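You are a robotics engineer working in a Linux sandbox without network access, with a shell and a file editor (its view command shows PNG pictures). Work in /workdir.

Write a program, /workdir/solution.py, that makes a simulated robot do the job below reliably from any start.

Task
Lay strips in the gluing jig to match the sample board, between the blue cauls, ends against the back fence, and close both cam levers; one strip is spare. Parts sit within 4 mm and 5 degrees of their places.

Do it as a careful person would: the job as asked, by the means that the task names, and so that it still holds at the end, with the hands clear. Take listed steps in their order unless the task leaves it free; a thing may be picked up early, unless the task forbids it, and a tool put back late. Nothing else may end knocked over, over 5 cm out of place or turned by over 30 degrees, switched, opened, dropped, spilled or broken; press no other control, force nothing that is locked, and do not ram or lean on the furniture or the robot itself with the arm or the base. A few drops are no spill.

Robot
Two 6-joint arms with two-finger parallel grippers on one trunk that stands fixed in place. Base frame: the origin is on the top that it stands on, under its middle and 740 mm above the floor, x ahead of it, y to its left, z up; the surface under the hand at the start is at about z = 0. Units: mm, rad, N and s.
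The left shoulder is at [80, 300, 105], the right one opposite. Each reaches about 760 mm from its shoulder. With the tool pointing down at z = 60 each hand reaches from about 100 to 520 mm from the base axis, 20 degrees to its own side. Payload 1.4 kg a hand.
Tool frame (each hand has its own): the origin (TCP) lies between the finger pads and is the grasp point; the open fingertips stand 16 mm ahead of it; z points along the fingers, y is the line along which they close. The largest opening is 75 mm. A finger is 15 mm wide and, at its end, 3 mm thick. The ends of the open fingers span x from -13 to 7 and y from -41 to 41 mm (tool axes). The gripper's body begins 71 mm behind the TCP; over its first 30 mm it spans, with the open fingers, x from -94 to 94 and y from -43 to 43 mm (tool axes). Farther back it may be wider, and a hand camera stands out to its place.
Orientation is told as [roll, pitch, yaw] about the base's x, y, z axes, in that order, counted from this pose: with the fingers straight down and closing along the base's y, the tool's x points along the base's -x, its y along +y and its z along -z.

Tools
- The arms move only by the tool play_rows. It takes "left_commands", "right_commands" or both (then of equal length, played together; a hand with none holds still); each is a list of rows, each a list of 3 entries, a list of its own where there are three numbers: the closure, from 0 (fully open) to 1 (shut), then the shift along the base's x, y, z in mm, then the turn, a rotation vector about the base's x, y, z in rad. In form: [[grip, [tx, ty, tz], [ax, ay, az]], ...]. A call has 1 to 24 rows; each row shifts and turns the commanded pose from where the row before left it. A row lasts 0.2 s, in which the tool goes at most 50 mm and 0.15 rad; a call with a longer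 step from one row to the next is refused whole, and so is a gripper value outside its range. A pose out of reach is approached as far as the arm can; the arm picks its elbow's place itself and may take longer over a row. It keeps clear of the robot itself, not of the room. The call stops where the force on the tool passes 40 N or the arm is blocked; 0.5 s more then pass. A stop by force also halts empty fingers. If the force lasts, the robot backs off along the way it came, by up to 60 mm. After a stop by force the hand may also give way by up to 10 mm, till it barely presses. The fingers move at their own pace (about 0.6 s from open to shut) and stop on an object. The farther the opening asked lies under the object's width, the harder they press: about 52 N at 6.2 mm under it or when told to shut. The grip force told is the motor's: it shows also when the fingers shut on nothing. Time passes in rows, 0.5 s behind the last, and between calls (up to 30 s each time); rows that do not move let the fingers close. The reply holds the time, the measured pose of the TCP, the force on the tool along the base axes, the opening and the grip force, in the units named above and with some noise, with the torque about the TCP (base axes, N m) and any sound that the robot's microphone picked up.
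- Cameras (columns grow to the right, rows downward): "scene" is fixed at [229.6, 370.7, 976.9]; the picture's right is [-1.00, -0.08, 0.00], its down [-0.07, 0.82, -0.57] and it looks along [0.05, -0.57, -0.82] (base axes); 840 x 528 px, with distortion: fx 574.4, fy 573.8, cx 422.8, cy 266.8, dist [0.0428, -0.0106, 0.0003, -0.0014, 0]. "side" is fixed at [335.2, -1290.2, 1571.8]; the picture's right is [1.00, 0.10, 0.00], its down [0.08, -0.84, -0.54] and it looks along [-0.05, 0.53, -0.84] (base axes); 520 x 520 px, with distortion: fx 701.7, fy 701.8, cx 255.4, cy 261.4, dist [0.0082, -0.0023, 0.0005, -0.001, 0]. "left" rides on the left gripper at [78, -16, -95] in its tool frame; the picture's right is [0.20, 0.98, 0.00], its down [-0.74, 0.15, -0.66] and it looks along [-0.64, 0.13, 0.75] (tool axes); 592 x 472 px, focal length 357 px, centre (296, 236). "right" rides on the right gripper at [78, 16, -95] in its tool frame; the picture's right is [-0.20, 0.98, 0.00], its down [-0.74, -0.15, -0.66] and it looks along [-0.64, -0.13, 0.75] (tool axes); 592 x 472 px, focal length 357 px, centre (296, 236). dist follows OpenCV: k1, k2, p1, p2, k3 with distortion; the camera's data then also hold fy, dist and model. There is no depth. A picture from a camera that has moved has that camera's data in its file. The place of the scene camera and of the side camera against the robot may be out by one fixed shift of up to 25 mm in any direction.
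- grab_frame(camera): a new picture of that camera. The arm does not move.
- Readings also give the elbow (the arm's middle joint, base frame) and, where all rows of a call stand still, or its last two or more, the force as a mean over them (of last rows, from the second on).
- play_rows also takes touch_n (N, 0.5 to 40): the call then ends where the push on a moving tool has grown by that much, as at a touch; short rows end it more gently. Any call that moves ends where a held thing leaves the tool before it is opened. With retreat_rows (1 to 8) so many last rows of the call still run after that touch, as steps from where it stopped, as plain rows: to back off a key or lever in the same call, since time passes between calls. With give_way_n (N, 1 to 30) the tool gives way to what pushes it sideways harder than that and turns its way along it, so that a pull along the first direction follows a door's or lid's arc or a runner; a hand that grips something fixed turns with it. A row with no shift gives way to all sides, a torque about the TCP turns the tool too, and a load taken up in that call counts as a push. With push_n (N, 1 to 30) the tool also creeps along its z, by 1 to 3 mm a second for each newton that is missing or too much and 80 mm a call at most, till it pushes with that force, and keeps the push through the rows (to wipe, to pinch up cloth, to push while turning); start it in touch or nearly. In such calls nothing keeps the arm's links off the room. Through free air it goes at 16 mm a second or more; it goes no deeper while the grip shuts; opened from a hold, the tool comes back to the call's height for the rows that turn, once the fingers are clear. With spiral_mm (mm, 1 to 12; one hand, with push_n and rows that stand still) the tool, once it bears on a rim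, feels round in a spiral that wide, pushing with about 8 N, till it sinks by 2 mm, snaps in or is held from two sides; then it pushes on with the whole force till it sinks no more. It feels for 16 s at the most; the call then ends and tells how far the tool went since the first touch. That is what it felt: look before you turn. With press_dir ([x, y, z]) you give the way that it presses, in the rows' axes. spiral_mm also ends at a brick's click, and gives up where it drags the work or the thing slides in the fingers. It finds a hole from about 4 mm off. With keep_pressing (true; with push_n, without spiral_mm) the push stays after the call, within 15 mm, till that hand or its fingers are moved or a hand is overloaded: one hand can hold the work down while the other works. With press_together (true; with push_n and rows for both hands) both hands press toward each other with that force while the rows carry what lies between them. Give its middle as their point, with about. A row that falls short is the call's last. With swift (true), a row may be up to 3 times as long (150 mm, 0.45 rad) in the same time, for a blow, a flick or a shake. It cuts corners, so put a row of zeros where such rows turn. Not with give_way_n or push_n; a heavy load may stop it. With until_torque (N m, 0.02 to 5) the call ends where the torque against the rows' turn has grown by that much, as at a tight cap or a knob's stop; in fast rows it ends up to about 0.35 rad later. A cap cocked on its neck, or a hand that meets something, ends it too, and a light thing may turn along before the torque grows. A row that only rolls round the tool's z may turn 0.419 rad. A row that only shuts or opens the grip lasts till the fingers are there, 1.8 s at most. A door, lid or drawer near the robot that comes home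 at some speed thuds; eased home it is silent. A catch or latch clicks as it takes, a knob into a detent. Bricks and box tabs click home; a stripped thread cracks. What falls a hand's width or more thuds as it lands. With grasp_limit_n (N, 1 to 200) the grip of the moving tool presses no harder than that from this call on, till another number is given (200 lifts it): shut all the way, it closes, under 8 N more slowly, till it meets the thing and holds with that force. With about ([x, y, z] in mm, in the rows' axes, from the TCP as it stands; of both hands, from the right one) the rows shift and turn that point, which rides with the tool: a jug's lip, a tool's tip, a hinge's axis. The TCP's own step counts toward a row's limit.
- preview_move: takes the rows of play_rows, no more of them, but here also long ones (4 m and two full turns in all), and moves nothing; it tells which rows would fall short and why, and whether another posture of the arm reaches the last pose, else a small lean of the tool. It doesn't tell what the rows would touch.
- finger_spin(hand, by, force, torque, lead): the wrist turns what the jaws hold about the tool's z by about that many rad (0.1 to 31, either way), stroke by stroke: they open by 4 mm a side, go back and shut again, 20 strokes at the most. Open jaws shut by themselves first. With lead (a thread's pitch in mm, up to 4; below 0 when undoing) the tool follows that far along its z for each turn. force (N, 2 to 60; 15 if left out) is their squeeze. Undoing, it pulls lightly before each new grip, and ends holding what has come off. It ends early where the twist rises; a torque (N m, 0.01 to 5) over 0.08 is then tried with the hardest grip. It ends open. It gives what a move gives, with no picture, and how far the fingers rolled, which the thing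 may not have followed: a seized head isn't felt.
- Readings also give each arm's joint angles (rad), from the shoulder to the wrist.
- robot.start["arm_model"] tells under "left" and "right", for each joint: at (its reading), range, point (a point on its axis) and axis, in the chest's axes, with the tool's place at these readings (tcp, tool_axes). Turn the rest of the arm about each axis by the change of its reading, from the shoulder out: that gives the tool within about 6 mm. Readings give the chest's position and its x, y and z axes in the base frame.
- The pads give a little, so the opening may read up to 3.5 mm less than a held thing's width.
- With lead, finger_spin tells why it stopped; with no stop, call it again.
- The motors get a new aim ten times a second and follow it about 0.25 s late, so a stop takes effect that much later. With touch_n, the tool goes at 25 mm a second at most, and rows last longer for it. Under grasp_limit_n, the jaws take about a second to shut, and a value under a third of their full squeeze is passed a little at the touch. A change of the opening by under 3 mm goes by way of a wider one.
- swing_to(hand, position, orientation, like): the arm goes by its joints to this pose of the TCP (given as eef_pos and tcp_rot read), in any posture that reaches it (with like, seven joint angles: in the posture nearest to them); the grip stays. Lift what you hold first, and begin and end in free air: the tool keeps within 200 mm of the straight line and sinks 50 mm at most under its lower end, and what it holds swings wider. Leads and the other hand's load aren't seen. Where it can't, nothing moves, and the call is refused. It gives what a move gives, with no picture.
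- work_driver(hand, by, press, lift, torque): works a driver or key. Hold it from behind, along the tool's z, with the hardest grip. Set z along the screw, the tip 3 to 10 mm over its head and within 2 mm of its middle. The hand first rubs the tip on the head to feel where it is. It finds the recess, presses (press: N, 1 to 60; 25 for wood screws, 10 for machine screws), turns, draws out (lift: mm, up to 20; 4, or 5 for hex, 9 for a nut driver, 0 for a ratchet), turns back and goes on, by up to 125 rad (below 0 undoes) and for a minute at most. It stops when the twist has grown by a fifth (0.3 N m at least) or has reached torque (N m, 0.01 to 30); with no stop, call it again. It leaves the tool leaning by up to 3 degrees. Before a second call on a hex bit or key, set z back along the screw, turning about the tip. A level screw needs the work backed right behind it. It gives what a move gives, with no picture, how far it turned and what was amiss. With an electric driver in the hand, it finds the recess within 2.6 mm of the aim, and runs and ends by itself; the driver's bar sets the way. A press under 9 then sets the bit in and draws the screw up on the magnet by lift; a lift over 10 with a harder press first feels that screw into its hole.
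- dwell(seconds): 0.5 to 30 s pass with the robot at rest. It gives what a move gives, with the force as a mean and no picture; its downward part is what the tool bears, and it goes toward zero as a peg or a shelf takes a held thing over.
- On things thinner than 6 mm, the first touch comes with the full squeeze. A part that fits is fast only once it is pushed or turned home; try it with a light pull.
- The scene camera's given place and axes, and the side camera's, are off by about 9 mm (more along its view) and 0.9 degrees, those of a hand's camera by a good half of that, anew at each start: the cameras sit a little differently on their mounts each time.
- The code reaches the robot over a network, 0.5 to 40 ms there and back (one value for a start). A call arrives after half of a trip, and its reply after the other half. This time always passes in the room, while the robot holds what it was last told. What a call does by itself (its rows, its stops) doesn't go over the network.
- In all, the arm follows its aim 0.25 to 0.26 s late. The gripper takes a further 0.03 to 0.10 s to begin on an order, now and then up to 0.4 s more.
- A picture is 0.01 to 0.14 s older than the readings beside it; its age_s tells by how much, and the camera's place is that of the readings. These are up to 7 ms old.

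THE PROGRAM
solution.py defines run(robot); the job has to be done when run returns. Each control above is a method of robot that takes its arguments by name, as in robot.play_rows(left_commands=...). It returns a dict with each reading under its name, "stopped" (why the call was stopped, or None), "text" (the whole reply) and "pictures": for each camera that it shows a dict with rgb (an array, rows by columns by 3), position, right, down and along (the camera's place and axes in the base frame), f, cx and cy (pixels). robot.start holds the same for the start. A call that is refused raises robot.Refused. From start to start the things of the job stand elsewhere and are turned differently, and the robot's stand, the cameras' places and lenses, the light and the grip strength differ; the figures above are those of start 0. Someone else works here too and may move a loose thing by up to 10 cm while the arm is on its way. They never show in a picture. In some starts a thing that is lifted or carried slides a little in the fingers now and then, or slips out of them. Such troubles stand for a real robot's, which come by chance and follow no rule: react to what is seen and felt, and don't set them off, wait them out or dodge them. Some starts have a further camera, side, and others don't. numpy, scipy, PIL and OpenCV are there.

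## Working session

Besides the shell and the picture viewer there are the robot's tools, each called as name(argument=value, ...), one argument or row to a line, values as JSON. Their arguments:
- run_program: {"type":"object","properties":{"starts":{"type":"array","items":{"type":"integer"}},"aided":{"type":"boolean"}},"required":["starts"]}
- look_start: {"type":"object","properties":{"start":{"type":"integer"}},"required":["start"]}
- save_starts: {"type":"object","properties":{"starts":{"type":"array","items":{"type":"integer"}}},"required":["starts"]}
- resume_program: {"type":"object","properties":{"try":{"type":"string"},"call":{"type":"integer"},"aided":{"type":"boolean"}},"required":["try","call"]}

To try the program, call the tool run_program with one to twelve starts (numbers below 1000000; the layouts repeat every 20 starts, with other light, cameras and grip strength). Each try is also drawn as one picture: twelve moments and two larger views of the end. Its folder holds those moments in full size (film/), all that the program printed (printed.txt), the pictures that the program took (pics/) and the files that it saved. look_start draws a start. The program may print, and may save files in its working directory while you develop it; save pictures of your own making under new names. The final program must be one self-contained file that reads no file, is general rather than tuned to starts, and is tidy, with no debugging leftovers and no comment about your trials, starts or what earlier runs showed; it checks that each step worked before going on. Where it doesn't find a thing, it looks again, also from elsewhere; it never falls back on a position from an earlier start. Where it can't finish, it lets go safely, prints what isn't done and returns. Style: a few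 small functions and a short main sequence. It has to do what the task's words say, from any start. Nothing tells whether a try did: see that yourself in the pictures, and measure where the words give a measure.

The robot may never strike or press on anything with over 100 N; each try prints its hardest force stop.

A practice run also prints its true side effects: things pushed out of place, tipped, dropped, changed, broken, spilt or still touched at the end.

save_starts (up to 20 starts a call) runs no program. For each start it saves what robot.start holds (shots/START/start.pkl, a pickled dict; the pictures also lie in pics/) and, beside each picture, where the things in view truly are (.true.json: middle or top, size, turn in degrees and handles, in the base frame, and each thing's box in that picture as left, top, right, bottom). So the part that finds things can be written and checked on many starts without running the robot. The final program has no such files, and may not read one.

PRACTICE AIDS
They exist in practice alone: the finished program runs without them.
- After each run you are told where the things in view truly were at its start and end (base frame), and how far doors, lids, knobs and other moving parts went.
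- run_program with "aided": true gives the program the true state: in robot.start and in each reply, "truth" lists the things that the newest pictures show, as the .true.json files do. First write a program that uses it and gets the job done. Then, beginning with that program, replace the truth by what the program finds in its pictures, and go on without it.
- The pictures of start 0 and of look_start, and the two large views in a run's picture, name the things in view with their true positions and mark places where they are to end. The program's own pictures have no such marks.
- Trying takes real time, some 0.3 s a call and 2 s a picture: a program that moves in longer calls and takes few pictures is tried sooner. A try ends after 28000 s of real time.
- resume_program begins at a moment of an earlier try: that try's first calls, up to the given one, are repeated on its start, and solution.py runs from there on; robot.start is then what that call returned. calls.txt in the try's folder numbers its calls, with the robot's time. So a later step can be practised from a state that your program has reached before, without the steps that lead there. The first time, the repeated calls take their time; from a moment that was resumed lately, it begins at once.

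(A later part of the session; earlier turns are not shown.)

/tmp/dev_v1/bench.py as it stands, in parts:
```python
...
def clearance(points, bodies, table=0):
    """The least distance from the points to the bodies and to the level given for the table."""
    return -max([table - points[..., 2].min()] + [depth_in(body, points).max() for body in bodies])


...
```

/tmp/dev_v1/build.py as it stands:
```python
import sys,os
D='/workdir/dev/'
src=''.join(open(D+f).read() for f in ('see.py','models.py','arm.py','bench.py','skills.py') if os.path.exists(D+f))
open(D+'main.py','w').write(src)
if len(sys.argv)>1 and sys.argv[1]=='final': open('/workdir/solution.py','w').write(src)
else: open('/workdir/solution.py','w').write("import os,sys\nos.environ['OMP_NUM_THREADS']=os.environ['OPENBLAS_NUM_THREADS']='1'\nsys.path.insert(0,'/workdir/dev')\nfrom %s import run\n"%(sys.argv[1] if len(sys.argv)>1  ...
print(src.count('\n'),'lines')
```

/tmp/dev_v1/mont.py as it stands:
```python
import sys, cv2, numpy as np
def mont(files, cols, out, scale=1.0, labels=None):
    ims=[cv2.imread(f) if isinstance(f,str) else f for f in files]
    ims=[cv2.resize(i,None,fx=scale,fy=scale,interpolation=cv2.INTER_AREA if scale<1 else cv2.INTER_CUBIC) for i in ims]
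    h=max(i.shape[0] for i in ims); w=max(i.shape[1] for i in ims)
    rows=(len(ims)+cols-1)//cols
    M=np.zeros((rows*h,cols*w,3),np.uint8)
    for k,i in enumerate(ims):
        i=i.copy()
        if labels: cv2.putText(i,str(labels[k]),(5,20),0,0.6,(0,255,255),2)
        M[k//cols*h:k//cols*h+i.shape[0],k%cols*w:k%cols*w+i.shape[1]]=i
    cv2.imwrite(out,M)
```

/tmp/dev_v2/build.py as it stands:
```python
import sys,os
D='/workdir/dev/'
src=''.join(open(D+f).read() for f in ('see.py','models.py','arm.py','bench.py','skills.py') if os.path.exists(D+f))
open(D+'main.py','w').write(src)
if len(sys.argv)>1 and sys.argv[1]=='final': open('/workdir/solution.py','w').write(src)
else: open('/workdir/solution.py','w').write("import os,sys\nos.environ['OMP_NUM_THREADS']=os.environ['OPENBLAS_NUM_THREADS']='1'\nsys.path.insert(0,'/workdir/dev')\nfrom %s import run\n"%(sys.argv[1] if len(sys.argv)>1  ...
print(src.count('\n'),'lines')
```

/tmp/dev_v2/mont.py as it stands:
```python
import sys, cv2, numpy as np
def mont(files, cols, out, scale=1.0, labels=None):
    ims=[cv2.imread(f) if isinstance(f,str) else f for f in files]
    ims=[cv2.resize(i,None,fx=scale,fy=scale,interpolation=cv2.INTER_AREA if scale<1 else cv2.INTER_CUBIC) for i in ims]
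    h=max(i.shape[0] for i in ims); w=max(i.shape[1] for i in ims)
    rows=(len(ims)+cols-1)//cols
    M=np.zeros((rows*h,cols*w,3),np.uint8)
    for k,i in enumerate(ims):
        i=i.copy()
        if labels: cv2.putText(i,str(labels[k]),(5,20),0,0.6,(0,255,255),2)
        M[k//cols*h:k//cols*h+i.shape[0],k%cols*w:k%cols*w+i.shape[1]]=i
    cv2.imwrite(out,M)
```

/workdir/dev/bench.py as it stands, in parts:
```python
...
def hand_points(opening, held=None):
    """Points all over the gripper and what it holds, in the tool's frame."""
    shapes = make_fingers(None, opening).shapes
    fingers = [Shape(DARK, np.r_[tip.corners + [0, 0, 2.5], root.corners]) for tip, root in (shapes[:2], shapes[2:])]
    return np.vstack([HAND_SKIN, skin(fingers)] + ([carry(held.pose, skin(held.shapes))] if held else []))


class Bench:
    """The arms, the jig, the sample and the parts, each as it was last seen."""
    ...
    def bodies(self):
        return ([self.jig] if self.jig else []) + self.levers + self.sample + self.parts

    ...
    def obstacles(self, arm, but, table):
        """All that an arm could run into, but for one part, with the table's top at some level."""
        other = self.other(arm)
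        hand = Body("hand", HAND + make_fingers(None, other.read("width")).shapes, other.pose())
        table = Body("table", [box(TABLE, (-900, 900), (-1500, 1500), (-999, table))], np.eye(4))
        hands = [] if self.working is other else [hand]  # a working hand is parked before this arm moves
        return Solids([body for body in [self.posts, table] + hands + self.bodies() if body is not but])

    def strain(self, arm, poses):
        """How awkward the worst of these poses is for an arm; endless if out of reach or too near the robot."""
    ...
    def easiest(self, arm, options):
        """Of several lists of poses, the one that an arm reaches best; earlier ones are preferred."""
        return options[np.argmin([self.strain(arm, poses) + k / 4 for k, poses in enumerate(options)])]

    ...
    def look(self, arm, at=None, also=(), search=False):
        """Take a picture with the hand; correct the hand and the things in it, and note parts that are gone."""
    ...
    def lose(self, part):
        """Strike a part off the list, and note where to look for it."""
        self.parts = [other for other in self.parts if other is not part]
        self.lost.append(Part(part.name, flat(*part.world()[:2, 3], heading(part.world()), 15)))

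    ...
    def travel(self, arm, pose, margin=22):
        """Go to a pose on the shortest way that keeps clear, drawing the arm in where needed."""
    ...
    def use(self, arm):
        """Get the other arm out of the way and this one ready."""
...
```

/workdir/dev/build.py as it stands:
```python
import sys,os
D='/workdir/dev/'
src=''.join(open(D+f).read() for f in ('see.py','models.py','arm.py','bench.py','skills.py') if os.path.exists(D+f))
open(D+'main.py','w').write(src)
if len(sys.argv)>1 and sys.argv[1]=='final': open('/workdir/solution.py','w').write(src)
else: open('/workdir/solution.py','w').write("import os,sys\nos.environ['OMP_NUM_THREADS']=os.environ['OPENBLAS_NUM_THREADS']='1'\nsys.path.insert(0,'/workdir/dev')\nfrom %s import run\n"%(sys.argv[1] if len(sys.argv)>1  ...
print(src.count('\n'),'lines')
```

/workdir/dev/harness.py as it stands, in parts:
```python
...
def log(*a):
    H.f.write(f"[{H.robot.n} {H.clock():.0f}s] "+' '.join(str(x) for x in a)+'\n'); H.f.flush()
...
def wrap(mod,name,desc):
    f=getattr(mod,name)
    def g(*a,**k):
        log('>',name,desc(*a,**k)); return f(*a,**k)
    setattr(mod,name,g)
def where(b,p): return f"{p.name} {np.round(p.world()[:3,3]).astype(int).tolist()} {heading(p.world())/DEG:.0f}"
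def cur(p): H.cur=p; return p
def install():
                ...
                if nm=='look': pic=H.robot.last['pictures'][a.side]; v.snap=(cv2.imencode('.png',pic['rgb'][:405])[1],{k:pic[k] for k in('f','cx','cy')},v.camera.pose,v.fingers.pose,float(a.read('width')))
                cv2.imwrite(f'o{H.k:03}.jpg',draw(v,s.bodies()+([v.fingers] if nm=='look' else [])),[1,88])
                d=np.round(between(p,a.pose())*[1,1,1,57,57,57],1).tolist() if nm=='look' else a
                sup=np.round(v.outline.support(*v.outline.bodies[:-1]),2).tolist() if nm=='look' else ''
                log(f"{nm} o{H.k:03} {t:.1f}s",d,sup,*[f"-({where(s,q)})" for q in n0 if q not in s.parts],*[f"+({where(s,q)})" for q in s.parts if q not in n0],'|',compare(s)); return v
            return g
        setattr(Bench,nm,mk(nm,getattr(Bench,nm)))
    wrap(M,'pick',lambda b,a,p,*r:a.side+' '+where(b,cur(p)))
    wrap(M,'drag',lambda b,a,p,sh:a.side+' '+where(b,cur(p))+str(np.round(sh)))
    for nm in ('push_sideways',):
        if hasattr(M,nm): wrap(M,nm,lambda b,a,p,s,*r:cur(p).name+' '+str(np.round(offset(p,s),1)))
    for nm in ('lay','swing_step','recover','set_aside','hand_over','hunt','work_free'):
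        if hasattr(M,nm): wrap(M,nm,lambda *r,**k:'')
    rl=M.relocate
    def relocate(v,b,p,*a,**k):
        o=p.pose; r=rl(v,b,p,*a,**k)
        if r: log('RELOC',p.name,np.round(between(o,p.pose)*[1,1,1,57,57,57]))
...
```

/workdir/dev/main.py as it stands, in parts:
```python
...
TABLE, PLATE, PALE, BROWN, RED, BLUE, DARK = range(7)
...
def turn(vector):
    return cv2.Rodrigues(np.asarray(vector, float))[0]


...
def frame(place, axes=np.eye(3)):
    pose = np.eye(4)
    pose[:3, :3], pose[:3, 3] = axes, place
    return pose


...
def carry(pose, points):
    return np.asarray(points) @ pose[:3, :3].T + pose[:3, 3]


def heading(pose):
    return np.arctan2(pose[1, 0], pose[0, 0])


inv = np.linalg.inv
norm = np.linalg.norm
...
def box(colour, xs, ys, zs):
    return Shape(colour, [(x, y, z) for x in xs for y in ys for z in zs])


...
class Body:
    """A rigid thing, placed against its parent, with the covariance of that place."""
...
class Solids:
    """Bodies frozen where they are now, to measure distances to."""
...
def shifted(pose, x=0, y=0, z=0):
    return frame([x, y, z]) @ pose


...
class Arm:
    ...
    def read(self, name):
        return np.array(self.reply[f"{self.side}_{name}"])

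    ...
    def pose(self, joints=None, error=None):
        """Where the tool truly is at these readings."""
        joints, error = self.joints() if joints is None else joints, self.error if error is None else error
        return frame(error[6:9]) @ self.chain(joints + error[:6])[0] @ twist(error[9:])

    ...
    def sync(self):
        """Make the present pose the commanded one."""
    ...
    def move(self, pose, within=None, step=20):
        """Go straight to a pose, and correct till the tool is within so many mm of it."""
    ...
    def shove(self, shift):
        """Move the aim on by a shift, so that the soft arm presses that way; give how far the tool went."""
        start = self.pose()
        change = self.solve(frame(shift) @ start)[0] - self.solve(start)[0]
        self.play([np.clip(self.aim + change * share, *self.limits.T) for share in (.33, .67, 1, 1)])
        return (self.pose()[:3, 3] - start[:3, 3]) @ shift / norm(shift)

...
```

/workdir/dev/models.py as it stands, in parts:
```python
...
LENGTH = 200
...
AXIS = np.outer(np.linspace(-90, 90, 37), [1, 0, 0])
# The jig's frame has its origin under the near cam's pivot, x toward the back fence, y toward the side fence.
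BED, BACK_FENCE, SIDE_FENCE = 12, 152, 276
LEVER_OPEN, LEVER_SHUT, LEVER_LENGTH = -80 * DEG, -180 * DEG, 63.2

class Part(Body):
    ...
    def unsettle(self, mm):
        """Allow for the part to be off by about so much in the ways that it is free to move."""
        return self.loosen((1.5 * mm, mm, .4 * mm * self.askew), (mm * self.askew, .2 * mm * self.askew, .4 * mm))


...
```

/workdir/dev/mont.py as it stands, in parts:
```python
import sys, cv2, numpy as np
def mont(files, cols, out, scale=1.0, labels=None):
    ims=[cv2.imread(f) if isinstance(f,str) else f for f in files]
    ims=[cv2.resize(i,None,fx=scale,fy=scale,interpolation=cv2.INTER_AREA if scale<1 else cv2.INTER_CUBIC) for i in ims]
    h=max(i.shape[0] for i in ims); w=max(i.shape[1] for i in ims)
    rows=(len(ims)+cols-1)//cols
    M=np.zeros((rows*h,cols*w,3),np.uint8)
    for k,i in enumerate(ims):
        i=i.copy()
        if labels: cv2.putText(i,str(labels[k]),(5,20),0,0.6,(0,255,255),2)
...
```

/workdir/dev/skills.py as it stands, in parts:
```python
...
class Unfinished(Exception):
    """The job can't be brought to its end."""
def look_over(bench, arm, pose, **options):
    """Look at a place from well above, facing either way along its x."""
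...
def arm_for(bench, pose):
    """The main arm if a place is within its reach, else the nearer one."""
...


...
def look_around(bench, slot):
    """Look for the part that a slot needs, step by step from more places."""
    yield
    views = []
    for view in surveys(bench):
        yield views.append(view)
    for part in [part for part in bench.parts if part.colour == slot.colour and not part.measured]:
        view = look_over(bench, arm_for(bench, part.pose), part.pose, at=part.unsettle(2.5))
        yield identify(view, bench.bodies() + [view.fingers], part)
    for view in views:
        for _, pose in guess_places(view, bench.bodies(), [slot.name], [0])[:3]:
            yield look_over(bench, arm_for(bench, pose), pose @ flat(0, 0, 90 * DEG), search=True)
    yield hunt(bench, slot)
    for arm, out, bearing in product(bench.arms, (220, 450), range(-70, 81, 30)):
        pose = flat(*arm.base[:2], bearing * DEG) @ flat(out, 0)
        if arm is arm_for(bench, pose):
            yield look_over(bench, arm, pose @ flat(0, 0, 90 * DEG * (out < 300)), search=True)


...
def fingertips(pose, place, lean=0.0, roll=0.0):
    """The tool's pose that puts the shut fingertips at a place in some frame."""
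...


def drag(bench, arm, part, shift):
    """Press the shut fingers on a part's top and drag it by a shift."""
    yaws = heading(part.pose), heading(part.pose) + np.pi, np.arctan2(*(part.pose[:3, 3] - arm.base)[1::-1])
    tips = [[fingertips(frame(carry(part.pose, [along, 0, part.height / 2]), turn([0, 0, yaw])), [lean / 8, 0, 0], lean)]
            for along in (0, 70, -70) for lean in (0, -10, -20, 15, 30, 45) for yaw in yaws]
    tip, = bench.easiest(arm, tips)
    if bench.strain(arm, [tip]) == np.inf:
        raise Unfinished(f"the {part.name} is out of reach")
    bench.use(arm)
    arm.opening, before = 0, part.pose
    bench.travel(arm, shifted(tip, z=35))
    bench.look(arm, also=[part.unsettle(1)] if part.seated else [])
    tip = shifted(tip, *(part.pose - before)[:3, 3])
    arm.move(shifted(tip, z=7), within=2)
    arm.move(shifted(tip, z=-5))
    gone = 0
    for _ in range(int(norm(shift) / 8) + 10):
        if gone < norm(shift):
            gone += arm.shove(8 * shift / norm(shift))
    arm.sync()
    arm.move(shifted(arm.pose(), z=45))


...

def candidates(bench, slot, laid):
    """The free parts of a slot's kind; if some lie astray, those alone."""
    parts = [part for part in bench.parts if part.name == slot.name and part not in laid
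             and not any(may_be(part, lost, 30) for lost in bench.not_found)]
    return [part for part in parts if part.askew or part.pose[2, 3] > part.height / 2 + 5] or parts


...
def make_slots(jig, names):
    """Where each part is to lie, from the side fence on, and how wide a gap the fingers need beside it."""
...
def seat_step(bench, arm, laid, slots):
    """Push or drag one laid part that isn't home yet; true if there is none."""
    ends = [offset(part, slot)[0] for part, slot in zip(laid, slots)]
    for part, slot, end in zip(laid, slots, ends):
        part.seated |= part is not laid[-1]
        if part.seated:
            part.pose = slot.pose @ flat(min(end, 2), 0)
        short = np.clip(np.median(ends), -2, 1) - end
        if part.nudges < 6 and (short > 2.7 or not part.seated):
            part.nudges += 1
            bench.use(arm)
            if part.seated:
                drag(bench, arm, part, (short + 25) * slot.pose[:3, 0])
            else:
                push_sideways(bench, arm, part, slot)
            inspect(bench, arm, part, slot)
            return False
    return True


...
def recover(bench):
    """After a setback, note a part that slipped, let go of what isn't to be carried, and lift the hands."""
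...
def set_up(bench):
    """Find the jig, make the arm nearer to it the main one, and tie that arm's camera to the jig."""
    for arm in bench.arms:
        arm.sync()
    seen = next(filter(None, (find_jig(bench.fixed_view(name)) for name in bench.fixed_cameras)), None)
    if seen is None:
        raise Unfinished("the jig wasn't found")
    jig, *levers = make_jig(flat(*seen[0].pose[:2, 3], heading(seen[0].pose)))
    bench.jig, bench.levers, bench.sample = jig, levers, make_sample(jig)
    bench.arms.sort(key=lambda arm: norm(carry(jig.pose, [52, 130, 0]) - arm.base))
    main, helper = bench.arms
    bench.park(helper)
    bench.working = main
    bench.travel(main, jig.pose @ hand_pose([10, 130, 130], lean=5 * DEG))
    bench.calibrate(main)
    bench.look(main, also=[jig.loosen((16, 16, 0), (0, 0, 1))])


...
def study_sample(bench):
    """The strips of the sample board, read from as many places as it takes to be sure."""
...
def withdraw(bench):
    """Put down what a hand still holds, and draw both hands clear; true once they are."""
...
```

```bash
cd /workdir/dev; cp -r /workdir/dev /tmp/dev_v4 2>/dev/null; cat > /tmp/p5.py <<'E'
def sub(f,a,b):
    p='/workdir/dev/'+f; s=open(p).read(); assert s.count(a)==1,(f,s.count(a),a[:60]); open(p,'w').write(s.replace(a,b))
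def span(f,a,b,new):
    p='/workdir/dev/'+f; s=open(p).read(); assert s.count(a)==1,(f,s.count(a),a[:60]); i=s.index(a); j=s.index(b,i); open(p,'w').write(s[:i]+new+s[j:])
E
python3 - <<'E'
exec(open('/tmp/p5.py').read())
span('skills.py','def drag(bench, arm, part, shift):','def candidates(','''def plan_stroke(bench, arm, part, places):
    """The handiest pose that sets the shut fingertips on one of some places in a part's frame, if any does."""
    obstacles, points = bench.obstacles(arm, None, -5), hand_points(0)
    yaws = heading(part.pose), heading(part.pose) + np.pi, np.arctan2(*(part.pose[:3, 3] - arm.base)[1::-1])
    tips = [fingertips(frame(carry(part.pose, place), turn([0, 0, yaw])), [lean / 8, 0, 0], lean)
            for place in places for lean in (0, -10, -20, 15, 30, 45) for yaw in yaws]
    tips = [[tip] for tip in tips if obstacles.clearance(carry(shifted(tip, z=5), points)) > 1]
    tip = bench.easiest(arm, tips) if tips else []
    return tip if bench.strain(arm, tip) < np.inf else []


def stroke(bench, arm, part, tip, shift):
    """Set the shut fingertips down on or beside a part, and move them by a shift."""
    bench.use(arm)
    arm.opening, before = 0, part.pose
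    bench.travel(arm, shifted(tip, z=45))
    bench.look(arm, also=[part.unsettle(1)] if part.seated else [])
    tip = shifted(tip, *(part.pose - before)[:3, 3])
    arm.move(shifted(tip, z=22), within=3)
    arm.move(shifted(tip, z=7), within=2)
    arm.move(shifted(tip, z=-5))
    gone = 0
    for _ in range(int(norm(shift) / 8) + 10):
        if gone < norm(shift):
            gone += arm.shove(8 * shift / norm(shift))
    arm.sync()
    arm.move(shifted(arm.pose(), z=45))


def on_top(part):
    return [(along, 0, part.height / 2) for along in (0, 70, -70)]


def behind(part, way):
    """Places from which a part can be pushed one way, in its own frame."""
    return [-way * (np.array([LENGTH, part.width, 0]) / 2 + gap) + [along * way[1], 0, 12 - part.height / 2]
            for along in (0, 70, -70) for gap in (13, 27)]


def work_free(bench, part):
    """Push, or else drag, a part that no grasp reaches toward where there is most room."""
    arm, axis = arm_for(bench, part.pose), AXIS * 1.1 + [0, 0, 2]
    obstacles = Solids([body for body in [bench.posts] + bench.bodies() if body is not part])

    def room(way):
        return [min(obstacles.clearance(carry(part.pose, axis + way * mm)), part.width / 2 + 14) for mm in (0, 15, 30, 50)]

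    ways = [way for way in np.r_[np.eye(3)[:2], -np.eye(3)[:2]] if min(room(way)) > min(room(way)[0], part.width / 2) - 3]
    ways.sort(key=lambda way: max(400, norm(carry(part.pose, 50 * way) - arm.base)) / 3 - sum(room(way)))
    for way, places in [(way, behind(part, way)) for way in ways] + [(way, on_top(part)) for way in ways]:
        for tip in plan_stroke(bench, arm, part, places):
            stroke(bench, arm, part, tip, 62 * part.pose[:3, :3] @ way * [1, 1, 0])
            part.pose = part.pose @ frame(45 * way)
            return bench.lose(part)
    raise Unfinished(f"the {part.name} can't be got at")


''')
sub('skills.py','''                drag(bench, arm, part, (short + 25) * slot.pose[:3, 0])
''','''                for tip in plan_stroke(bench, arm, part, on_top(part)):
                    stroke(bench, arm, part, tip, (short + 25) * slot.pose[:3, 0])
''')
sub('skills.py','''        if arm is arm_for(bench, pose):
''','''        if arm is arm_for(bench, pose) and norm(pose[:3, 3] - carry(bench.jig.pose, JIG_MIDDLE)) < 520:
''')
sub('skills.py','carry(jig.pose, [52, 130, 0])','carry(jig.pose, JIG_MIDDLE)')
sub('models.py','BED, BACK_FENCE, SIDE_FENCE = 12, 152, 276\n','BED, BACK_FENCE, SIDE_FENCE, WALL = 12, 152, 276, 505\nJIG_MIDDLE = 52, 130, 0\n')
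sub('bench.py','''        table = Body("table", [box(TABLE, (-900, 900), (-1500, 1500), (-999, table))], np.eye(4))
''','''        room = Body("room", [box(TABLE, (-999, 999), (-1500, 1500), (-999, table)),
                             box(TABLE, (WALL, 999), (-1500, 1500), (0, 999))], self.jig.pose)
''')
sub('bench.py','[self.posts, table]','[self.posts, room]')
sub('harness.py',"""wrap(M,'drag',lambda b,a,p,sh:a.side+' '+where(b,cur(p))+str(np.round(sh)))""","""wrap(M,'stroke',lambda b,a,p,t,sh:a.side+' '+where(b,cur(p))+str(np.round(sh))+' at '+str(np.round((inv(p.pose)@t@frame([0,0,13.5]))[:3,3]))+' z %.2f'%t[2,2])""")
E
cat > fartest.py <<'E'
"""dev: pushes"""
import harness
from harness import *
def main(robot):
    b=Bench(robot); set_up(b); slots=make_slots(b.jig,study_sample(b)); a=b.arms[0]
    def step(f,*args):
        try: f(*args)
        except (Setback,Unfinished) as e:
            log('SETBACK',e); recover(b)
    def tidy():
        while b.lost: step(M.hunt,b,b.lost.pop())
    P=sorted([p for p in b.parts if 'narrow' not in p.name and norm(p.pose[:3,3]-a.base)<640],key=lambda p:-norm(p.pose[:3,3]-a.base))
    for p in (P[0],P[1],P[-1],P[len(P)//2]):
        step(lambda: M.look_over(b,arm_for(b,p.pose),p.pose,at=p.unsettle(2.5)))
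        if p in b.parts: step(M.work_free,b,p); tidy()
    withdraw(b)
def run(robot): harness.run(robot,main)
E
python3 build.py fartest; python3 -c "import main"
```

```text
1704 lines
```

run_program(
  starts=[16,19,0,8],
  aided=true,
)

```text
start 16: the program ran to its end; ended at 348 s after 147 calls; force stops 0; side effects: none; picture: runs/024_start16/film.png
truly, at the start (base frame, mm): blue caul middle [215.0, 602.0, 20.0], turned 2.0 degrees; wide walnut strip middle [272.0, -114.0, 11.0], turned -4.0 degrees; narrow maple strip middle [321.0, 585.0, 11.0], turned -9.0 degrees; narrow padauk strip middle [385.0, -81.0, 11.0], turned -1.0 degrees; narrow maple strip middle [625.0, 508.0, 11.0], turned 26.0 degrees; wide cherry strip middle [150.0, 528.0, 11.0], turned 6.0 degrees; narrow maple strip middle [186.0, -66.0, 11.0], turned -8.0 degrees; narrow padauk strip middle [435.0, 566.0, 11.0], turned 4.0 degrees; narrow maple strip middle [424.0, -111.0, 11.0], turned 3.0 degrees; wide walnut strip middle [381.0, 590.0, 11.0], turned 3.0 degrees; blue caul middle [554.0, -104.0, 20.0], turned 169.0 degrees; narrow walnut strip middle [335.0, -75.0, 11.0], turned 1.0 degrees; far cam lever middle [389.0, 120.0, 31.0], turned to 0.0 degrees (shut 0.0, open 100.0); near cam lever middle [279.0, 120.0, 31.0], turned to 0.0 degrees (shut 0.0, open 100.0)
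truly, at the end (base frame, mm): blue caul middle [215.0, 602.0, 20.0], turned 2.0 degrees; wide walnut strip middle [272.0, -114.0, 11.0], turned -4.0 degrees; narrow maple strip middle [321.0, 585.0, 11.0], turned -9.0 degrees; narrow padauk strip middle [385.0, -81.0, 11.0], turned -1.0 degrees; narrow maple strip middle [575.0, 488.0, 11.0], turned 29.0 degrees; wide cherry strip middle [132.0, 592.0, 11.0], turned 6.0 degrees; narrow maple strip middle [186.0, -66.0, 11.0], turned -8.0 degrees; narrow padauk strip middle [428.0, 627.0, 11.0], turned 5.0 degrees; narrow maple strip middle [424.0, -111.0, 11.0], turned 3.0 degrees; wide walnut strip middle [381.0, 590.0, 11.0], turned 3.0 degrees; blue caul middle [492.0, -92.0, 20.0], turned 166.0 degrees; near cam lever middle [279.0, 120.0, 31.0], turned to 0.0 degrees (shut 0.0, open 100.0); far cam lever middle [389.0, 120.0, 31.0], turned to 0.0 degrees (shut 0.0, open 100.0); narrow walnut strip middle [335.0, -75.0, 11.0], turned 1.0 degrees; striped sample board middle [653.0, 295.0, 125.0], turned -90.0 degrees
truly, parts that move: far cam lever turns from 0 (shut) to 100 (open) degrees: 0 at the start, 0 to 0 on the way, 0 at the end; near cam lever turns from 0 (shut) to 100 (open) degrees: 0 at the start, 0 to 0 on the way, 0 at the end

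145 calls 348s real 586s
VERDICT FAIL -125,202,z-12,a-88 41,215,z-12,a-87 -19,233,z-12,a81 88,291,z-12,a-85 -19,265,z-12,a81 -208,297,z-12,a-84 -19,315,z-12,a81 45,-335,z-12,a89 -154,-304,z-12,a82 -68,-329,z-12,a86 152,-282,z-12,a76 [0, 0]

start 19: the program ran to its end; ended at 331 s after 140 calls; force stops 0; side effects: none; picture: runs/024_start19/film.png
truly, at the start (base frame, mm): blue caul middle [295.0, 607.0, 20.0], turned -2.0 degrees; wide walnut strip middle [280.0, -75.0, 11.0], turned -2.0 degrees; narrow maple strip middle [339.0, 579.0, 11.0], turned 4.0 degrees; narrow padauk strip middle [379.0, -107.0, 11.0], turned 1.0 degrees; narrow maple strip middle [622.0, 541.0, 11.0], turned 7.0 degrees; wide cherry strip middle [162.0, 564.0, 11.0], turned -25.0 degrees; narrow maple strip middle [176.0, -44.0, 11.0], turned -4.0 degrees; narrow padauk strip middle [456.0, 671.0, 11.0], turned 1.0 degrees; narrow maple strip middle [601.0, 20.0, 11.0], turned 31.0 degrees; wide walnut strip middle [397.0, 600.0, 11.0], turned -7.0 degrees; blue caul middle [457.0, -149.0, 20.0], turned 179.0 degrees; narrow walnut strip middle [335.0, -75.0, 11.0], turned 1.0 degrees; far cam lever middle [389.0, 120.0, 31.0], turned to 0.0 degrees (shut 0.0, open 100.0); near cam lever middle [279.0, 120.0, 31.0], turned to 0.0 degrees (shut 0.0, open 100.0)
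truly, at the end (base frame, mm): blue caul middle [295.0, 607.0, 20.0], turned -2.0 degrees; wide walnut strip middle [280.0, -75.0, 11.0], turned -2.0 degrees; narrow maple strip middle [339.0, 579.0, 11.0], turned 4.0 degrees; narrow padauk strip middle [379.0, -107.0, 11.0], turned 1.0 degrees; narrow maple strip middle [558.0, 534.0, 11.0], turned 11.0 degrees; wide cherry strip middle [189.0, 622.0, 11.0], turned -26.0 degrees; narrow maple strip middle [176.0, -44.0, 11.0], turned -4.0 degrees; narrow padauk strip middle [456.0, 671.0, 11.0], turned 1.0 degrees; narrow maple strip middle [547.0, -14.0, 11.0], turned 39.0 degrees; wide walnut strip middle [391.0, 539.0, 11.0], turned -4.0 degrees; blue caul middle [457.0, -149.0, 20.0], turned 179.0 degrees; near cam lever middle [279.0, 120.0, 31.0], turned to 0.0 degrees (shut 0.0, open 100.0); far cam lever middle [389.0, 120.0, 31.0], turned to 0.0 degrees (shut 0.0, open 100.0); narrow walnut strip middle [335.0, -75.0, 11.0], turned 1.0 degrees; striped sample board middle [653.0, 295.0, 125.0], turned -90.0 degrees
truly, parts that move: far cam lever turns from 0 (shut) to 100 (open) degrees: 0 at the start, 0 to 0 on the way, 0 at the end; near cam lever turns from 0 (shut) to 100 (open) degrees: 0 at the start, 0 to 0 on the way, 0 at the end

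138 calls 331s real 557s
VERDICT FAIL -45,207,z-12,a88 51,164,z-12,a86 -1,227,z-12,a-86 116,335,z-12,a-89 -1,259,z-12,a-86 -151,327,z-12,a64 -1,309,z-12,a-86 39,-361,z-12,a-89 207,-252,z-12,a-51 -60,-290,z-12,a88 117,-339,z-12,a89 [0, 0]

start 0: the program ran to its end; ended at 365 s after 147 calls; force stops 0; side effects: none; picture: runs/024_start0/film.png
truly, at the start (base frame, mm): blue caul middle [277.0, 19.0, 20.0], turned -5.0 degrees; wide walnut strip middle [279.0, -656.0, 11.0], turned 2.0 degrees; narrow maple strip middle [341.0, 13.0, 11.0], turned 2.0 degrees; narrow padauk strip middle [381.0, -635.0, 11.0], turned 179.0 degrees; narrow maple strip middle [584.0, -38.0, 11.0], turned -8.0 degrees; wide cherry strip middle [150.0, -34.0, 11.0], turned -16.0 degrees; narrow maple strip middle [117.0, -522.0, 11.0], turned 35.0 degrees; narrow padauk strip middle [450.0, 7.0, 11.0], turned 7.0 degrees; narrow maple strip middle [603.0, -562.0, 11.0], turned -3.0 degrees; wide walnut strip middle [392.0, 36.0, 11.0], turned 4.0 degrees; blue caul middle [427.0, -627.0, 20.0], turned 1.0 degrees; narrow walnut strip middle [335.0, -625.0, 11.0], turned 1.0 degrees; near cam lever middle [279.0, -430.0, 31.0], turned to 0.0 degrees (shut 0.0, open 100.0); far cam lever middle [389.0, -430.0, 31.0], turned to 0.0 degrees (shut 0.0, open 100.0)
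truly, at the end (base frame, mm): blue caul middle [277.0, 19.0, 20.0], turned -5.0 degrees; wide walnut strip middle [279.0, -656.0, 11.0], turned 2.0 degrees; narrow maple strip middle [341.0, 13.0, 11.0], turned 2.0 degrees; narrow padauk strip middle [380.0, -580.0, 11.0], turned 175.0 degrees; narrow maple strip middle [539.0, -32.0, 11.0], turned -9.0 degrees; wide cherry strip middle [150.0, -34.0, 11.0], turned -16.0 degrees; narrow maple strip middle [84.0, -474.0, 11.0], turned 35.0 degrees; narrow padauk strip middle [414.0, 17.0, 11.0], turned -5.0 degrees; narrow maple strip middle [535.0, -553.0, 11.0], turned -5.0 degrees; wide walnut strip middle [384.0, 36.0, 11.0], turned 0.0 degrees; blue caul middle [427.0, -627.0, 20.0], turned 1.0 degrees; near cam lever middle [279.0, -430.0, 31.0], turned to 0.0 degrees (shut 0.0, open 100.0); far cam lever middle [389.0, -430.0, 31.0], turned to 0.0 degrees (shut 0.0, open 100.0); narrow walnut strip middle [335.0, -625.0, 11.0], turned 1.0 degrees
truly, parts that move: near cam lever turns from 0 (shut) to 100 (open) degrees: 0 at the start, 0 to 0 on the way, 0 at the end; far cam lever turns from 0 (shut) to 100 (open) degrees: 0 at the start, 0 to 0 on the way, 0 at the end

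145 calls 365s real 613s
VERDICT FAIL -63,169,z-12,a85 44,211,z-12,a-90 1,211,z-12,a-88 74,231,z-12,a85 1,243,z-12,a-88 -190,221,z-12,a74 1,293,z-12,a-88 40,-284,z-12,a85 -256,-162,z-12,a-55 -61,-321,z-12,a-88 87,-267,z-12,a-89 [0, 0]

start 8: the program ran to its end; ended at 306 s after 128 calls; force stops 0; side effects: none; picture: runs/024_start8/film.png
truly, at the start (base frame, mm): blue caul middle [186.0, 75.0, 20.0], turned -7.0 degrees; wide walnut strip middle [175.0, -652.0, 11.0], turned -3.0 degrees; narrow maple strip middle [248.0, 19.0, 11.0], turned -1.0 degrees; narrow padauk strip middle [304.0, -586.0, 11.0], turned 2.0 degrees; narrow maple strip middle [467.0, 11.0, 11.0], turned -3.0 degrees; wide cherry strip middle [110.0, 43.0, 11.0], turned 5.0 degrees; narrow maple strip middle [40.0, -544.0, 11.0], turned -10.0 degrees; narrow padauk strip middle [348.0, 30.0, 11.0], turned 2.0 degrees; narrow maple strip middle [444.0, -592.0, 11.0], turned 12.0 degrees; wide walnut strip middle [295.0, 14.0, 11.0], turned -4.0 degrees; blue caul middle [350.0, -616.0, 20.0], turned 1.0 degrees; striped sample board middle [553.0, -255.0, 125.0], turned -90.0 degrees; far cam lever middle [289.0, -430.0, 31.0], turned to 0.0 degrees (shut 0.0, open 100.0); near cam lever middle [179.0, -430.0, 31.0], turned to 0.0 degrees (shut 0.0, open 100.0); narrow walnut strip middle [235.0, -625.0, 11.0], turned 1.0 degrees
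truly, at the end (base frame, mm): blue caul middle [186.0, 75.0, 20.0], turned -7.0 degrees; wide walnut strip middle [175.0, -652.0, 11.0], turned -3.0 degrees; narrow maple strip middle [248.0, 19.0, 11.0], turned -1.0 degrees; narrow padauk strip middle [304.0, -586.0, 11.0], turned 2.0 degrees; narrow maple strip middle [408.0, 16.0, 11.0], turned -7.0 degrees; wide cherry strip middle [110.0, 43.0, 11.0], turned 5.0 degrees; narrow maple strip middle [53.0, -484.0, 11.0], turned -11.0 degrees; narrow padauk strip middle [348.0, 30.0, 11.0], turned 2.0 degrees; narrow maple strip middle [436.0, -532.0, 11.0], turned 11.0 degrees; wide walnut strip middle [302.0, 79.0, 11.0], turned -2.0 degrees; blue caul middle [350.0, -616.0, 20.0], turned 1.0 degrees; near cam lever middle [179.0, -430.0, 31.0], turned to 0.0 degrees (shut 0.0, open 100.0); far cam lever middle [289.0, -430.0, 31.0], turned to 0.0 degrees (shut 0.0, open 100.0); narrow walnut strip middle [235.0, -625.0, 11.0], turned 1.0 degrees; striped sample board middle [553.0, -255.0, 125.0], turned -90.0 degrees
truly, parts that move: far cam lever turns from 0 (shut) to 100 (open) degrees: 0 at the start, 0 to 0 on the way, 0 at the end; near cam lever turns from 0 (shut) to 100 (open) degrees: 0 at the start, 0 to 0 on the way, 0 at the end

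126 calls 306s real 514s
VERDICT FAIL -54,225,z-12,a83 62,254,z-12,a88 8,217,z-12,a89 108,244,z-12,a-88 8,249,z-12,a89 -130,298,z-12,a-85 -187,-204,z-12,a79 64,-290,z-12,a-88 -187,-172,z-12,a79 -65,-317,z-12,a87 110,-256,z-12,a-89 [0, 0]
```

```bash
cd /workdir/dev; python3 build.py final; cat > ver.py <<'E'
"""judge a 'truly, at the end' line pasted in a file or read from the run folder"""
import sys,glob
for d in sorted(glob.glob(f'/workdir/runs/{sys.argv[1]}_start*')):
    print(d.split('/')[-1], open(d+'/printed.txt').read().strip().replace('\n',' / ')[-600:])
E
ls ../runs/024_start0 | grep -v '^o\|^s'
```

```text
1704 lines
calls.txt
film
film.png
log.pkl
log.txt
pics
printed.txt
```

run_program(
  starts=[204,205,209,211,212,213],
)

```text
start 204: the program ran to its end; ended at 922 s after 470 calls; force stops 0; side effects: none; picture: runs/025_start204/film.png
truly, at the start (base frame, mm): blue caul middle [229.0, 46.0, 20.0], turned -19.0 degrees; wide walnut strip middle [167.0, -521.0, 11.0], turned 10.0 degrees; narrow maple strip middle [308.0, 120.0, 11.0], turned -8.0 degrees; narrow padauk strip middle [384.0, -568.0, 11.0], turned -4.0 degrees; narrow maple strip middle [547.0, 153.0, 11.0], turned 169.0 degrees; wide cherry strip middle [130.0, 7.0, 11.0], turned 2.0 degrees; narrow maple strip middle [243.0, -591.0, 11.0], turned 3.0 degrees; narrow padauk strip middle [452.0, 60.0, 11.0], turned 6.0 degrees; narrow maple strip middle [585.0, -474.0, 11.0], turned 9.0 degrees; wide walnut strip middle [387.0, 72.0, 11.0], turned 7.0 degrees; blue caul middle [433.0, -593.0, 20.0], turned -2.0 degrees; narrow walnut strip middle [335.0, -575.0, 11.0], turned 1.0 degrees; near cam lever middle [279.0, -380.0, 31.0], turned to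 0.0 degrees (shut 0.0, open 100.0); far cam lever middle [389.0, -380.0, 31.0], turned to 0.0 degrees (shut 0.0, open 100.0)
truly, at the end (base frame, mm): blue caul middle [340.0, -100.0, 32.0], turned -90.0 degrees; wide walnut strip middle [339.0, -125.0, 23.0], turned 90.0 degrees; narrow maple strip middle [340.0, -180.0, 23.0], turned -90.0 degrees; narrow padauk strip middle [340.0, -164.0, 23.0], turned 90.0 degrees; narrow maple strip middle [340.0, -262.0, 23.0], turned 90.0 degrees; wide cherry strip middle [339.0, -205.0, 23.0], turned -90.0 degrees; narrow maple strip middle [340.0, -148.0, 23.0], turned 90.0 degrees; narrow padauk strip middle [340.0, -246.0, 23.0], turned -90.0 degrees; narrow maple strip middle [340.0, -230.0, 23.0], turned -90.0 degrees; wide walnut strip middle [340.0, -285.0, 23.0], turned -90.0 degrees; blue caul middle [340.0, -310.0, 32.0], turned 90.0 degrees; near cam lever middle [275.0, -354.0, 31.0], turned to 100.0 degrees (shut 0.0, open 100.0); far cam lever middle [385.0, -354.0, 31.0], turned to 100.0 degrees (shut 0.0, open 100.0); narrow walnut strip middle [335.0, -575.0, 11.0], turned 1.0 degrees
truly, parts that move: near cam lever turns from 0 (shut) to 100 (open) degrees: 0 at the start, 0 to 100 on the way, 100 at the end; far cam lever turns from 0 (shut) to 100 (open) degrees: 0 at the start, 0 to 100 on the way, 100 at the end
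done

start 205: the program ran to its end; ended at 924 s after 495 calls; force stops 0; side effects: none; picture: runs/025_start205/film.png
truly, at the start (base frame, mm): blue caul middle [213.0, 69.0, 20.0], turned 19.0 degrees; wide walnut strip middle [275.0, -584.0, 11.0], turned 2.0 degrees; narrow maple strip middle [293.0, 101.0, 11.0], turned -4.0 degrees; narrow padauk strip middle [394.0, -586.0, 11.0], turned 9.0 degrees; narrow maple strip middle [558.0, 53.0, 11.0], turned 30.0 degrees; wide cherry strip middle [113.0, -33.0, 11.0], turned 6.0 degrees; narrow maple strip middle [135.0, -542.0, 11.0], turned -32.0 degrees; narrow padauk strip middle [466.0, 93.0, 11.0], turned 1.0 degrees; narrow maple strip middle [577.0, -433.0, 11.0], turned -150.0 degrees; wide walnut strip middle [395.0, 78.0, 11.0], turned -3.0 degrees; blue caul middle [454.0, -616.0, 20.0], turned 0.0 degrees; narrow walnut strip middle [335.0, -575.0, 11.0], turned 1.0 degrees; near cam lever middle [279.0, -380.0, 31.0], turned to 0.0 degrees (shut 0.0, open 100.0); far cam lever middle [389.0, -380.0, 31.0], turned to 0.0 degrees (shut 0.0, open 100.0)
truly, at the end (base frame, mm): blue caul middle [340.0, -100.0, 32.0], turned -90.0 degrees; wide walnut strip middle [340.0, -125.0, 23.0], turned 90.0 degrees; narrow maple strip middle [340.0, -148.0, 23.0], turned -90.0 degrees; narrow padauk strip middle [340.0, -164.0, 23.0], turned 90.0 degrees; narrow maple strip middle [340.0, -262.0, 23.0], turned -90.0 degrees; wide cherry strip middle [340.0, -205.0, 23.0], turned -90.0 degrees; narrow maple strip middle [340.0, -180.0, 23.0], turned 90.0 degrees; narrow padauk strip middle [340.0, -246.0, 23.0], turned -90.0 degrees; narrow maple strip middle [340.0,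 -230.0, 23.0], turned -90.0 degrees; wide walnut strip middle [340.0, -285.0, 23.0], turned -90.0 degrees; blue caul middle [340.0, -310.0, 32.0], turned 90.0 degrees; near cam lever middle [275.0, -354.0, 31.0], turned to 100.0 degrees (shut 0.0, open 100.0); far cam lever middle [385.0, -354.0, 31.0], turned to 100.0 degrees (shut 0.0, open 100.0); narrow walnut strip middle [335.0, -575.0, 11.0], turned 1.0 degrees
truly, parts that move: near cam lever turns from 0 (shut) to 100 (open) degrees: 0 at the start, 0 to 100 on the way, 100 at the end; far cam lever turns from 0 (shut) to 100 (open) degrees: 0 at the start, 0 to 100 on the way, 100 at the end
done

start 209: the program ran to its end; ended at 983 s after 518 calls; force stops 0; side effects: none; picture: runs/025_start209/film.png
truly, at the start (base frame, mm): blue caul middle [280.0, 118.0, 20.0], turned -9.0 degrees; wide walnut strip middle [172.0, -491.0, 11.0], turned -8.0 degrees; narrow maple strip middle [338.0, 131.0, 11.0], turned 2.0 degrees; narrow padauk strip middle [395.0, -510.0, 11.0], turned 7.0 degrees; narrow maple strip middle [520.0, -46.0, 11.0], turned -173.0 degrees; wide cherry strip middle [181.0, 27.0, 11.0], turned -7.0 degrees; narrow maple strip middle [272.0, -545.0, 11.0], turned -17.0 degrees; narrow padauk strip middle [443.0, 113.0, 11.0], turned 0.0 degrees; narrow maple strip middle [574.0, -539.0, 11.0], turned -10.0 degrees; wide walnut strip middle [393.0, 117.0, 11.0], turned -5.0 degrees; blue caul middle [462.0, -539.0, 20.0], turned 1.0 degrees; narrow walnut strip middle [335.0, -525.0, 11.0], turned 1.0 degrees; near cam lever middle [279.0, -330.0, 31.0], turned to 0.0 degrees (shut 0.0, open 100.0); far cam lever middle [389.0, -330.0, 31.0],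 turned to 0.0 degrees (shut 0.0, open 100.0)
truly, at the end (base frame, mm): blue caul middle [340.0, -50.0, 32.0], turned -90.0 degrees; wide walnut strip middle [339.0, -75.0, 23.0], turned 90.0 degrees; narrow maple strip middle [340.0, -130.0, 23.0], turned -90.0 degrees; narrow padauk strip middle [340.0, -114.0, 23.0], turned 90.0 degrees; narrow maple strip middle [340.0, -180.0, 23.0], turned 90.0 degrees; wide cherry strip middle [339.0, -155.0, 23.0], turned -90.0 degrees; narrow maple strip middle [340.0, -98.0, 23.0], turned 90.0 degrees; narrow padauk strip middle [340.0, -196.0, 23.0], turned -90.0 degrees; narrow maple strip middle [340.0, -212.0, 23.0], turned -90.0 degrees; wide walnut strip middle [340.0, -235.0, 23.0], turned -90.0 degrees; blue caul middle [340.0, -260.0, 32.0], turned 90.0 degrees; near cam lever middle [275.0, -304.0, 31.0], turned to 100.0 degrees (shut 0.0, open 100.0); narrow walnut strip middle [335.0, -525.0, 11.0], turned 1.0 degrees; far cam lever middle [389.0, -330.0, 31.0], turned to 0.0 degrees (shut 0.0, open 100.0)
truly, parts that move: near cam lever turns from 0 (shut) to 100 (open) degrees: 0 at the start, 0 to 100 on the way, 100 at the end; far cam lever turns from 0 (shut) to 100 (open) degrees: 0 at the start, 0 to 0 on the way, 0 at the end
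not done: a lever isn't shut

start 211: the program ran to its end; ended at 851 s after 428 calls; force stops 0; side effects: none; picture: runs/025_start211/film.png
truly, at the start (base frame, mm): blue caul middle [242.0, 77.0, 20.0], turned 0.0 degrees; wide walnut strip middle [232.0, -577.0, 11.0], turned 6.0 degrees; narrow maple strip middle [285.0, 75.0, 11.0], turned 1.0 degrees; narrow padauk strip middle [327.0, -560.0, 11.0], turned 1.0 degrees; narrow maple strip middle [486.0, 110.0, 11.0], turned 11.0 degrees; wide cherry strip middle [151.0, 102.0, 11.0], turned 20.0 degrees; narrow maple strip middle [65.0, -512.0, 11.0], turned 38.0 degrees; narrow padauk strip middle [406.0, 116.0, 11.0], turned 5.0 degrees; narrow maple strip middle [568.0, -443.0, 11.0], turned 2.0 degrees; wide walnut strip middle [334.0, 57.0, 11.0], turned 4.0 degrees; blue caul middle [395.0, -598.0, 20.0], turned 11.0 degrees; narrow walnut strip middle [285.0, -575.0, 11.0], turned 1.0 degrees; near cam lever middle [229.0, -380.0, 31.0], turned to 0.0 degrees (shut 0.0, open 100.0); far cam lever middle [339.0, -380.0, 31.0], turned to 0.0 degrees (shut 0.0, open 100.0)
truly, at the end (base frame, mm): blue caul middle [290.0, -100.0, 32.0], turned -90.0 degrees; wide walnut strip middle [290.0, -285.0, 23.0], turned 90.0 degrees; narrow maple strip middle [290.0, -148.0, 23.0], turned -90.0 degrees; narrow padauk strip middle [290.0, -164.0, 23.0], turned 90.0 degrees; narrow maple strip middle [290.0, -262.0, 23.0], turned 90.0 degrees; wide cherry strip middle [290.0, -205.0, 23.0], turned -90.0 degrees; narrow maple strip middle [290.0, -180.0, 23.0], turned 90.0 degrees; narrow padauk strip middle [290.0, -246.0, 23.0], turned -90.0 degrees; narrow maple strip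 middle [290.0, -230.0, 23.0], turned -90.0 degrees; wide walnut strip middle [289.0, -125.0, 23.0], turned -90.0 degrees; blue caul middle [290.0, -310.0, 32.0], turned 90.0 degrees; near cam lever middle [225.0, -354.0, 31.0], turned to 100.0 degrees (shut 0.0, open 100.0); far cam lever middle [335.0, -354.0, 31.0], turned to 100.0 degrees (shut 0.0, open 100.0); narrow walnut strip middle [285.0, -575.0, 11.0], turned 1.0 degrees; striped sample board middle [603.0, -205.0, 125.0], turned -90.0 degrees
truly, parts that move: near cam lever turns from 0 (shut) to 100 (open) degrees: 0 at the start, 0 to 100 on the way, 100 at the end; far cam lever turns from 0 (shut) to 100 (open) degrees: 0 at the start, 0 to 100 on the way, 100 at the end
done

start 212: the program ran to its end; ended at 941 s after 444 calls; force stops 0; side effects: none; picture: runs/025_start212/film.png
truly, at the start (base frame, mm): blue caul middle [274.0, 74.0, 20.0], turned -3.0 degrees; wide walnut strip middle [286.0, -600.0, 11.0], turned -3.0 degrees; narrow maple strip middle [322.0, 66.0, 11.0], turned 5.0 degrees; narrow padauk strip middle [369.0, -599.0, 11.0], turned 0.0 degrees; narrow maple strip middle [442.0, 65.0, 11.0], turned -3.0 degrees; wide cherry strip middle [154.0, 47.0, 11.0], turned -22.0 degrees; narrow maple strip middle [220.0, -583.0, 11.0], turned 2.0 degrees; narrow padauk strip middle [566.0, 51.0, 11.0], turned 170.0 degrees; narrow maple strip middle [602.0, -511.0, 11.0], turned 19.0 degrees; wide walnut strip middle [384.0, 83.0, 11.0], turned 2.0 degrees; blue caul middle [439.0, -558.0, 20.0], turned -1.0 degrees; narrow walnut strip middle [335.0, -575.0, 11.0], turned 1.0 degrees; near cam lever middle [279.0, -380.0, 31.0], turned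 to 0.0 degrees (shut 0.0, open 100.0); far cam lever middle [389.0, -380.0, 31.0], turned to 0.0 degrees (shut 0.0, open 100.0)
truly, at the end (base frame, mm): blue caul middle [340.0, -100.0, 32.0], turned -90.0 degrees; wide walnut strip middle [340.0, -125.0, 23.0], turned 90.0 degrees; narrow maple strip middle [340.0, -148.0, 23.0], turned -90.0 degrees; narrow padauk strip middle [340.0, -246.0, 23.0], turned 90.0 degrees; narrow maple strip middle [340.0, -230.0, 23.0], turned -90.0 degrees; wide cherry strip middle [340.0, -205.0, 23.0], turned -90.0 degrees; narrow maple strip middle [340.0, -180.0, 23.0], turned 90.0 degrees; narrow padauk strip middle [340.0, -164.0, 23.0], turned 90.0 degrees; narrow maple strip middle [340.0, -262.0, 23.0], turned 90.0 degrees; wide walnut strip middle [340.0, -285.0, 23.0], turned -90.0 degrees; blue caul middle [340.0, -310.0, 32.0], turned 90.0 degrees; near cam lever middle [275.0, -354.0, 31.0], turned to 100.0 degrees (shut 0.0, open 100.0); far cam lever middle [385.0, -354.0, 31.0], turned to 100.0 degrees (shut 0.0, open 100.0); narrow walnut strip middle [335.0, -575.0, 11.0], turned 1.0 degrees
truly, parts that move: near cam lever turns from 0 (shut) to 100 (open) degrees: 0 at the start, 0 to 100 on the way, 100 at the end; far cam lever turns from 0 (shut) to 100 (open) degrees: 0 at the start, 0 to 100 on the way, 100 at the end
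done

start 213: the program ran to its end; ended at 968 s after 514 calls; force stops 0; side effects: none; picture: runs/025_start213/film.png
truly, at the start (base frame, mm): blue caul middle [277.0, 112.0, 20.0], turned 2.0 degrees; wide walnut strip middle [279.0, -585.0, 11.0], turned -5.0 degrees; narrow maple strip middle [346.0, 91.0, 11.0], turned -1.0 degrees; narrow padauk strip middle [373.0, -579.0, 11.0], turned -2.0 degrees; narrow maple strip middle [589.0, 29.0, 11.0], turned -19.0 degrees; wide cherry strip middle [189.0, -7.0, 11.0], turned -25.0 degrees; narrow maple strip middle [122.0, -571.0, 11.0], turned 5.0 degrees; narrow padauk strip middle [448.0, 53.0, 11.0], turned 1.0 degrees; narrow maple strip middle [538.0, -523.0, 11.0], turned -34.0 degrees; wide walnut strip middle [401.0, 63.0, 11.0], turned -2.0 degrees; blue caul middle [438.0, -596.0, 20.0], turned 4.0 degrees; narrow walnut strip middle [335.0, -575.0, 11.0], turned 1.0 degrees; near cam lever middle [279.0, -380.0, 31.0], turned to 0.0 degrees (shut 0.0, open 100.0); far cam lever middle [389.0, -380.0, 31.0], turned to 0.0 degrees (shut 0.0, open 100.0)
truly, at the end (base frame, mm): blue caul middle [340.0, -100.0, 32.0], turned -90.0 degrees; wide walnut strip middle [340.0, -125.0, 23.0], turned 90.0 degrees; narrow maple strip middle [340.0, -148.0, 23.0], turned -90.0 degrees; narrow padauk strip middle [340.0, -164.0, 23.0], turned 90.0 degrees; narrow maple strip middle [339.0, -262.0, 23.0], turned -90.0 degrees; wide cherry strip middle [340.0, -205.0, 23.0], turned -90.0 degrees; narrow maple strip middle [340.0, -180.0, 23.0], turned 90.0 degrees; narrow padauk strip middle [340.0, -246.0, 23.0], turned -90.0 degrees; narrow maple strip middle [339.0,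 -230.0, 23.0], turned -90.0 degrees; wide walnut strip middle [340.0, -285.0, 23.0], turned -90.0 degrees; blue caul middle [340.0, -310.0, 32.0], turned 90.0 degrees; near cam lever middle [275.0, -354.0, 31.0], turned to 100.0 degrees (shut 0.0, open 100.0); far cam lever middle [385.0, -354.0, 31.0], turned to 100.0 degrees (shut 0.0, open 100.0); narrow walnut strip middle [335.0, -575.0, 11.0], turned 1.0 degrees
truly, parts that move: near cam lever turns from 0 (shut) to 100 (open) degrees: 0 at the start, 0 to 100 on the way, 100 at the end; far cam lever turns from 0 (shut) to 100 (open) degrees: 0 at the start, 0 to 100 on the way, 100 at the end
done
```

```bash
cd /workdir/dev; tail -52 ../runs/025_start209/calls.txt | cut -c1-110; ls ../runs/025_start209/pics | grep png | tail -14; python3 - <<'E'
from mont import mont
import glob
P=sorted(glob.glob('/workdir/runs/025_start209/pics/*_right.png'),key=lambda p:int(p.split('/')[-1].split('_')[0]))
mont(P[-10:-4],3,'/workdir/view/a.png',0.9)
E
```

```text
467 884.6 s play_rows
468 889.9 s play_rows
469 895.2 s play_rows
470 896.0 s swing_to
471 897.5 s play_rows
472 899.0 s play_rows
473 903.3 s play_rows
474 903.3 s grab_frame
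475 908.9 s play_rows
476 908.9 s grab_frame
477 910.8 s play_rows
478 912.2 s play_rows
479 913.7 s play_rows
480 915.9 s play_rows
481 916.6 s swing_to
482 918.1 s play_rows
483 919.7 s play_rows
484 923.0 s play_rows
485 923.0 s grab_frame
486 929.0 s play_rows
487 929.0 s grab_frame
488 930.6 s play_rows
489 931.9 s play_rows
490 933.6 s play_rows
491 935.8 s play_rows
492 936.6 s swing_to
493 938.1 s play_rows
494 939.6 s play_rows
495 942.9 s play_rows
496 942.9 s grab_frame
497 949.2 s play_rows
498 949.2 s grab_frame
499 951.0 s play_rows
500 952.4 s play_rows
501 953.9 s play_rows
502 956.0 s play_rows
503 956.8 s swing_to
504 958.3 s play_rows
505 959.9 s play_rows
506 963.2 s play_rows
507 963.2 s grab_frame
508 969.4 s play_rows
509 969.4 s grab_frame
510 971.0 s play_rows
511 972.4 s play_rows
512 973.9 s play_rows
513 976.1 s play_rows
514 976.8 s swing_to
515 978.3 s play_rows
516 979.9 s play_rows
517 982.4 s play_rows
518 983.4 s play_rows
484_right.png
489_right.png
496_right.png
506_right.png
508_right.png
510_right.png
523_right.png
525_right.png
534_right.png
536_right.png
546_right.png
548_right.png
557_right.png
559_right.png
```

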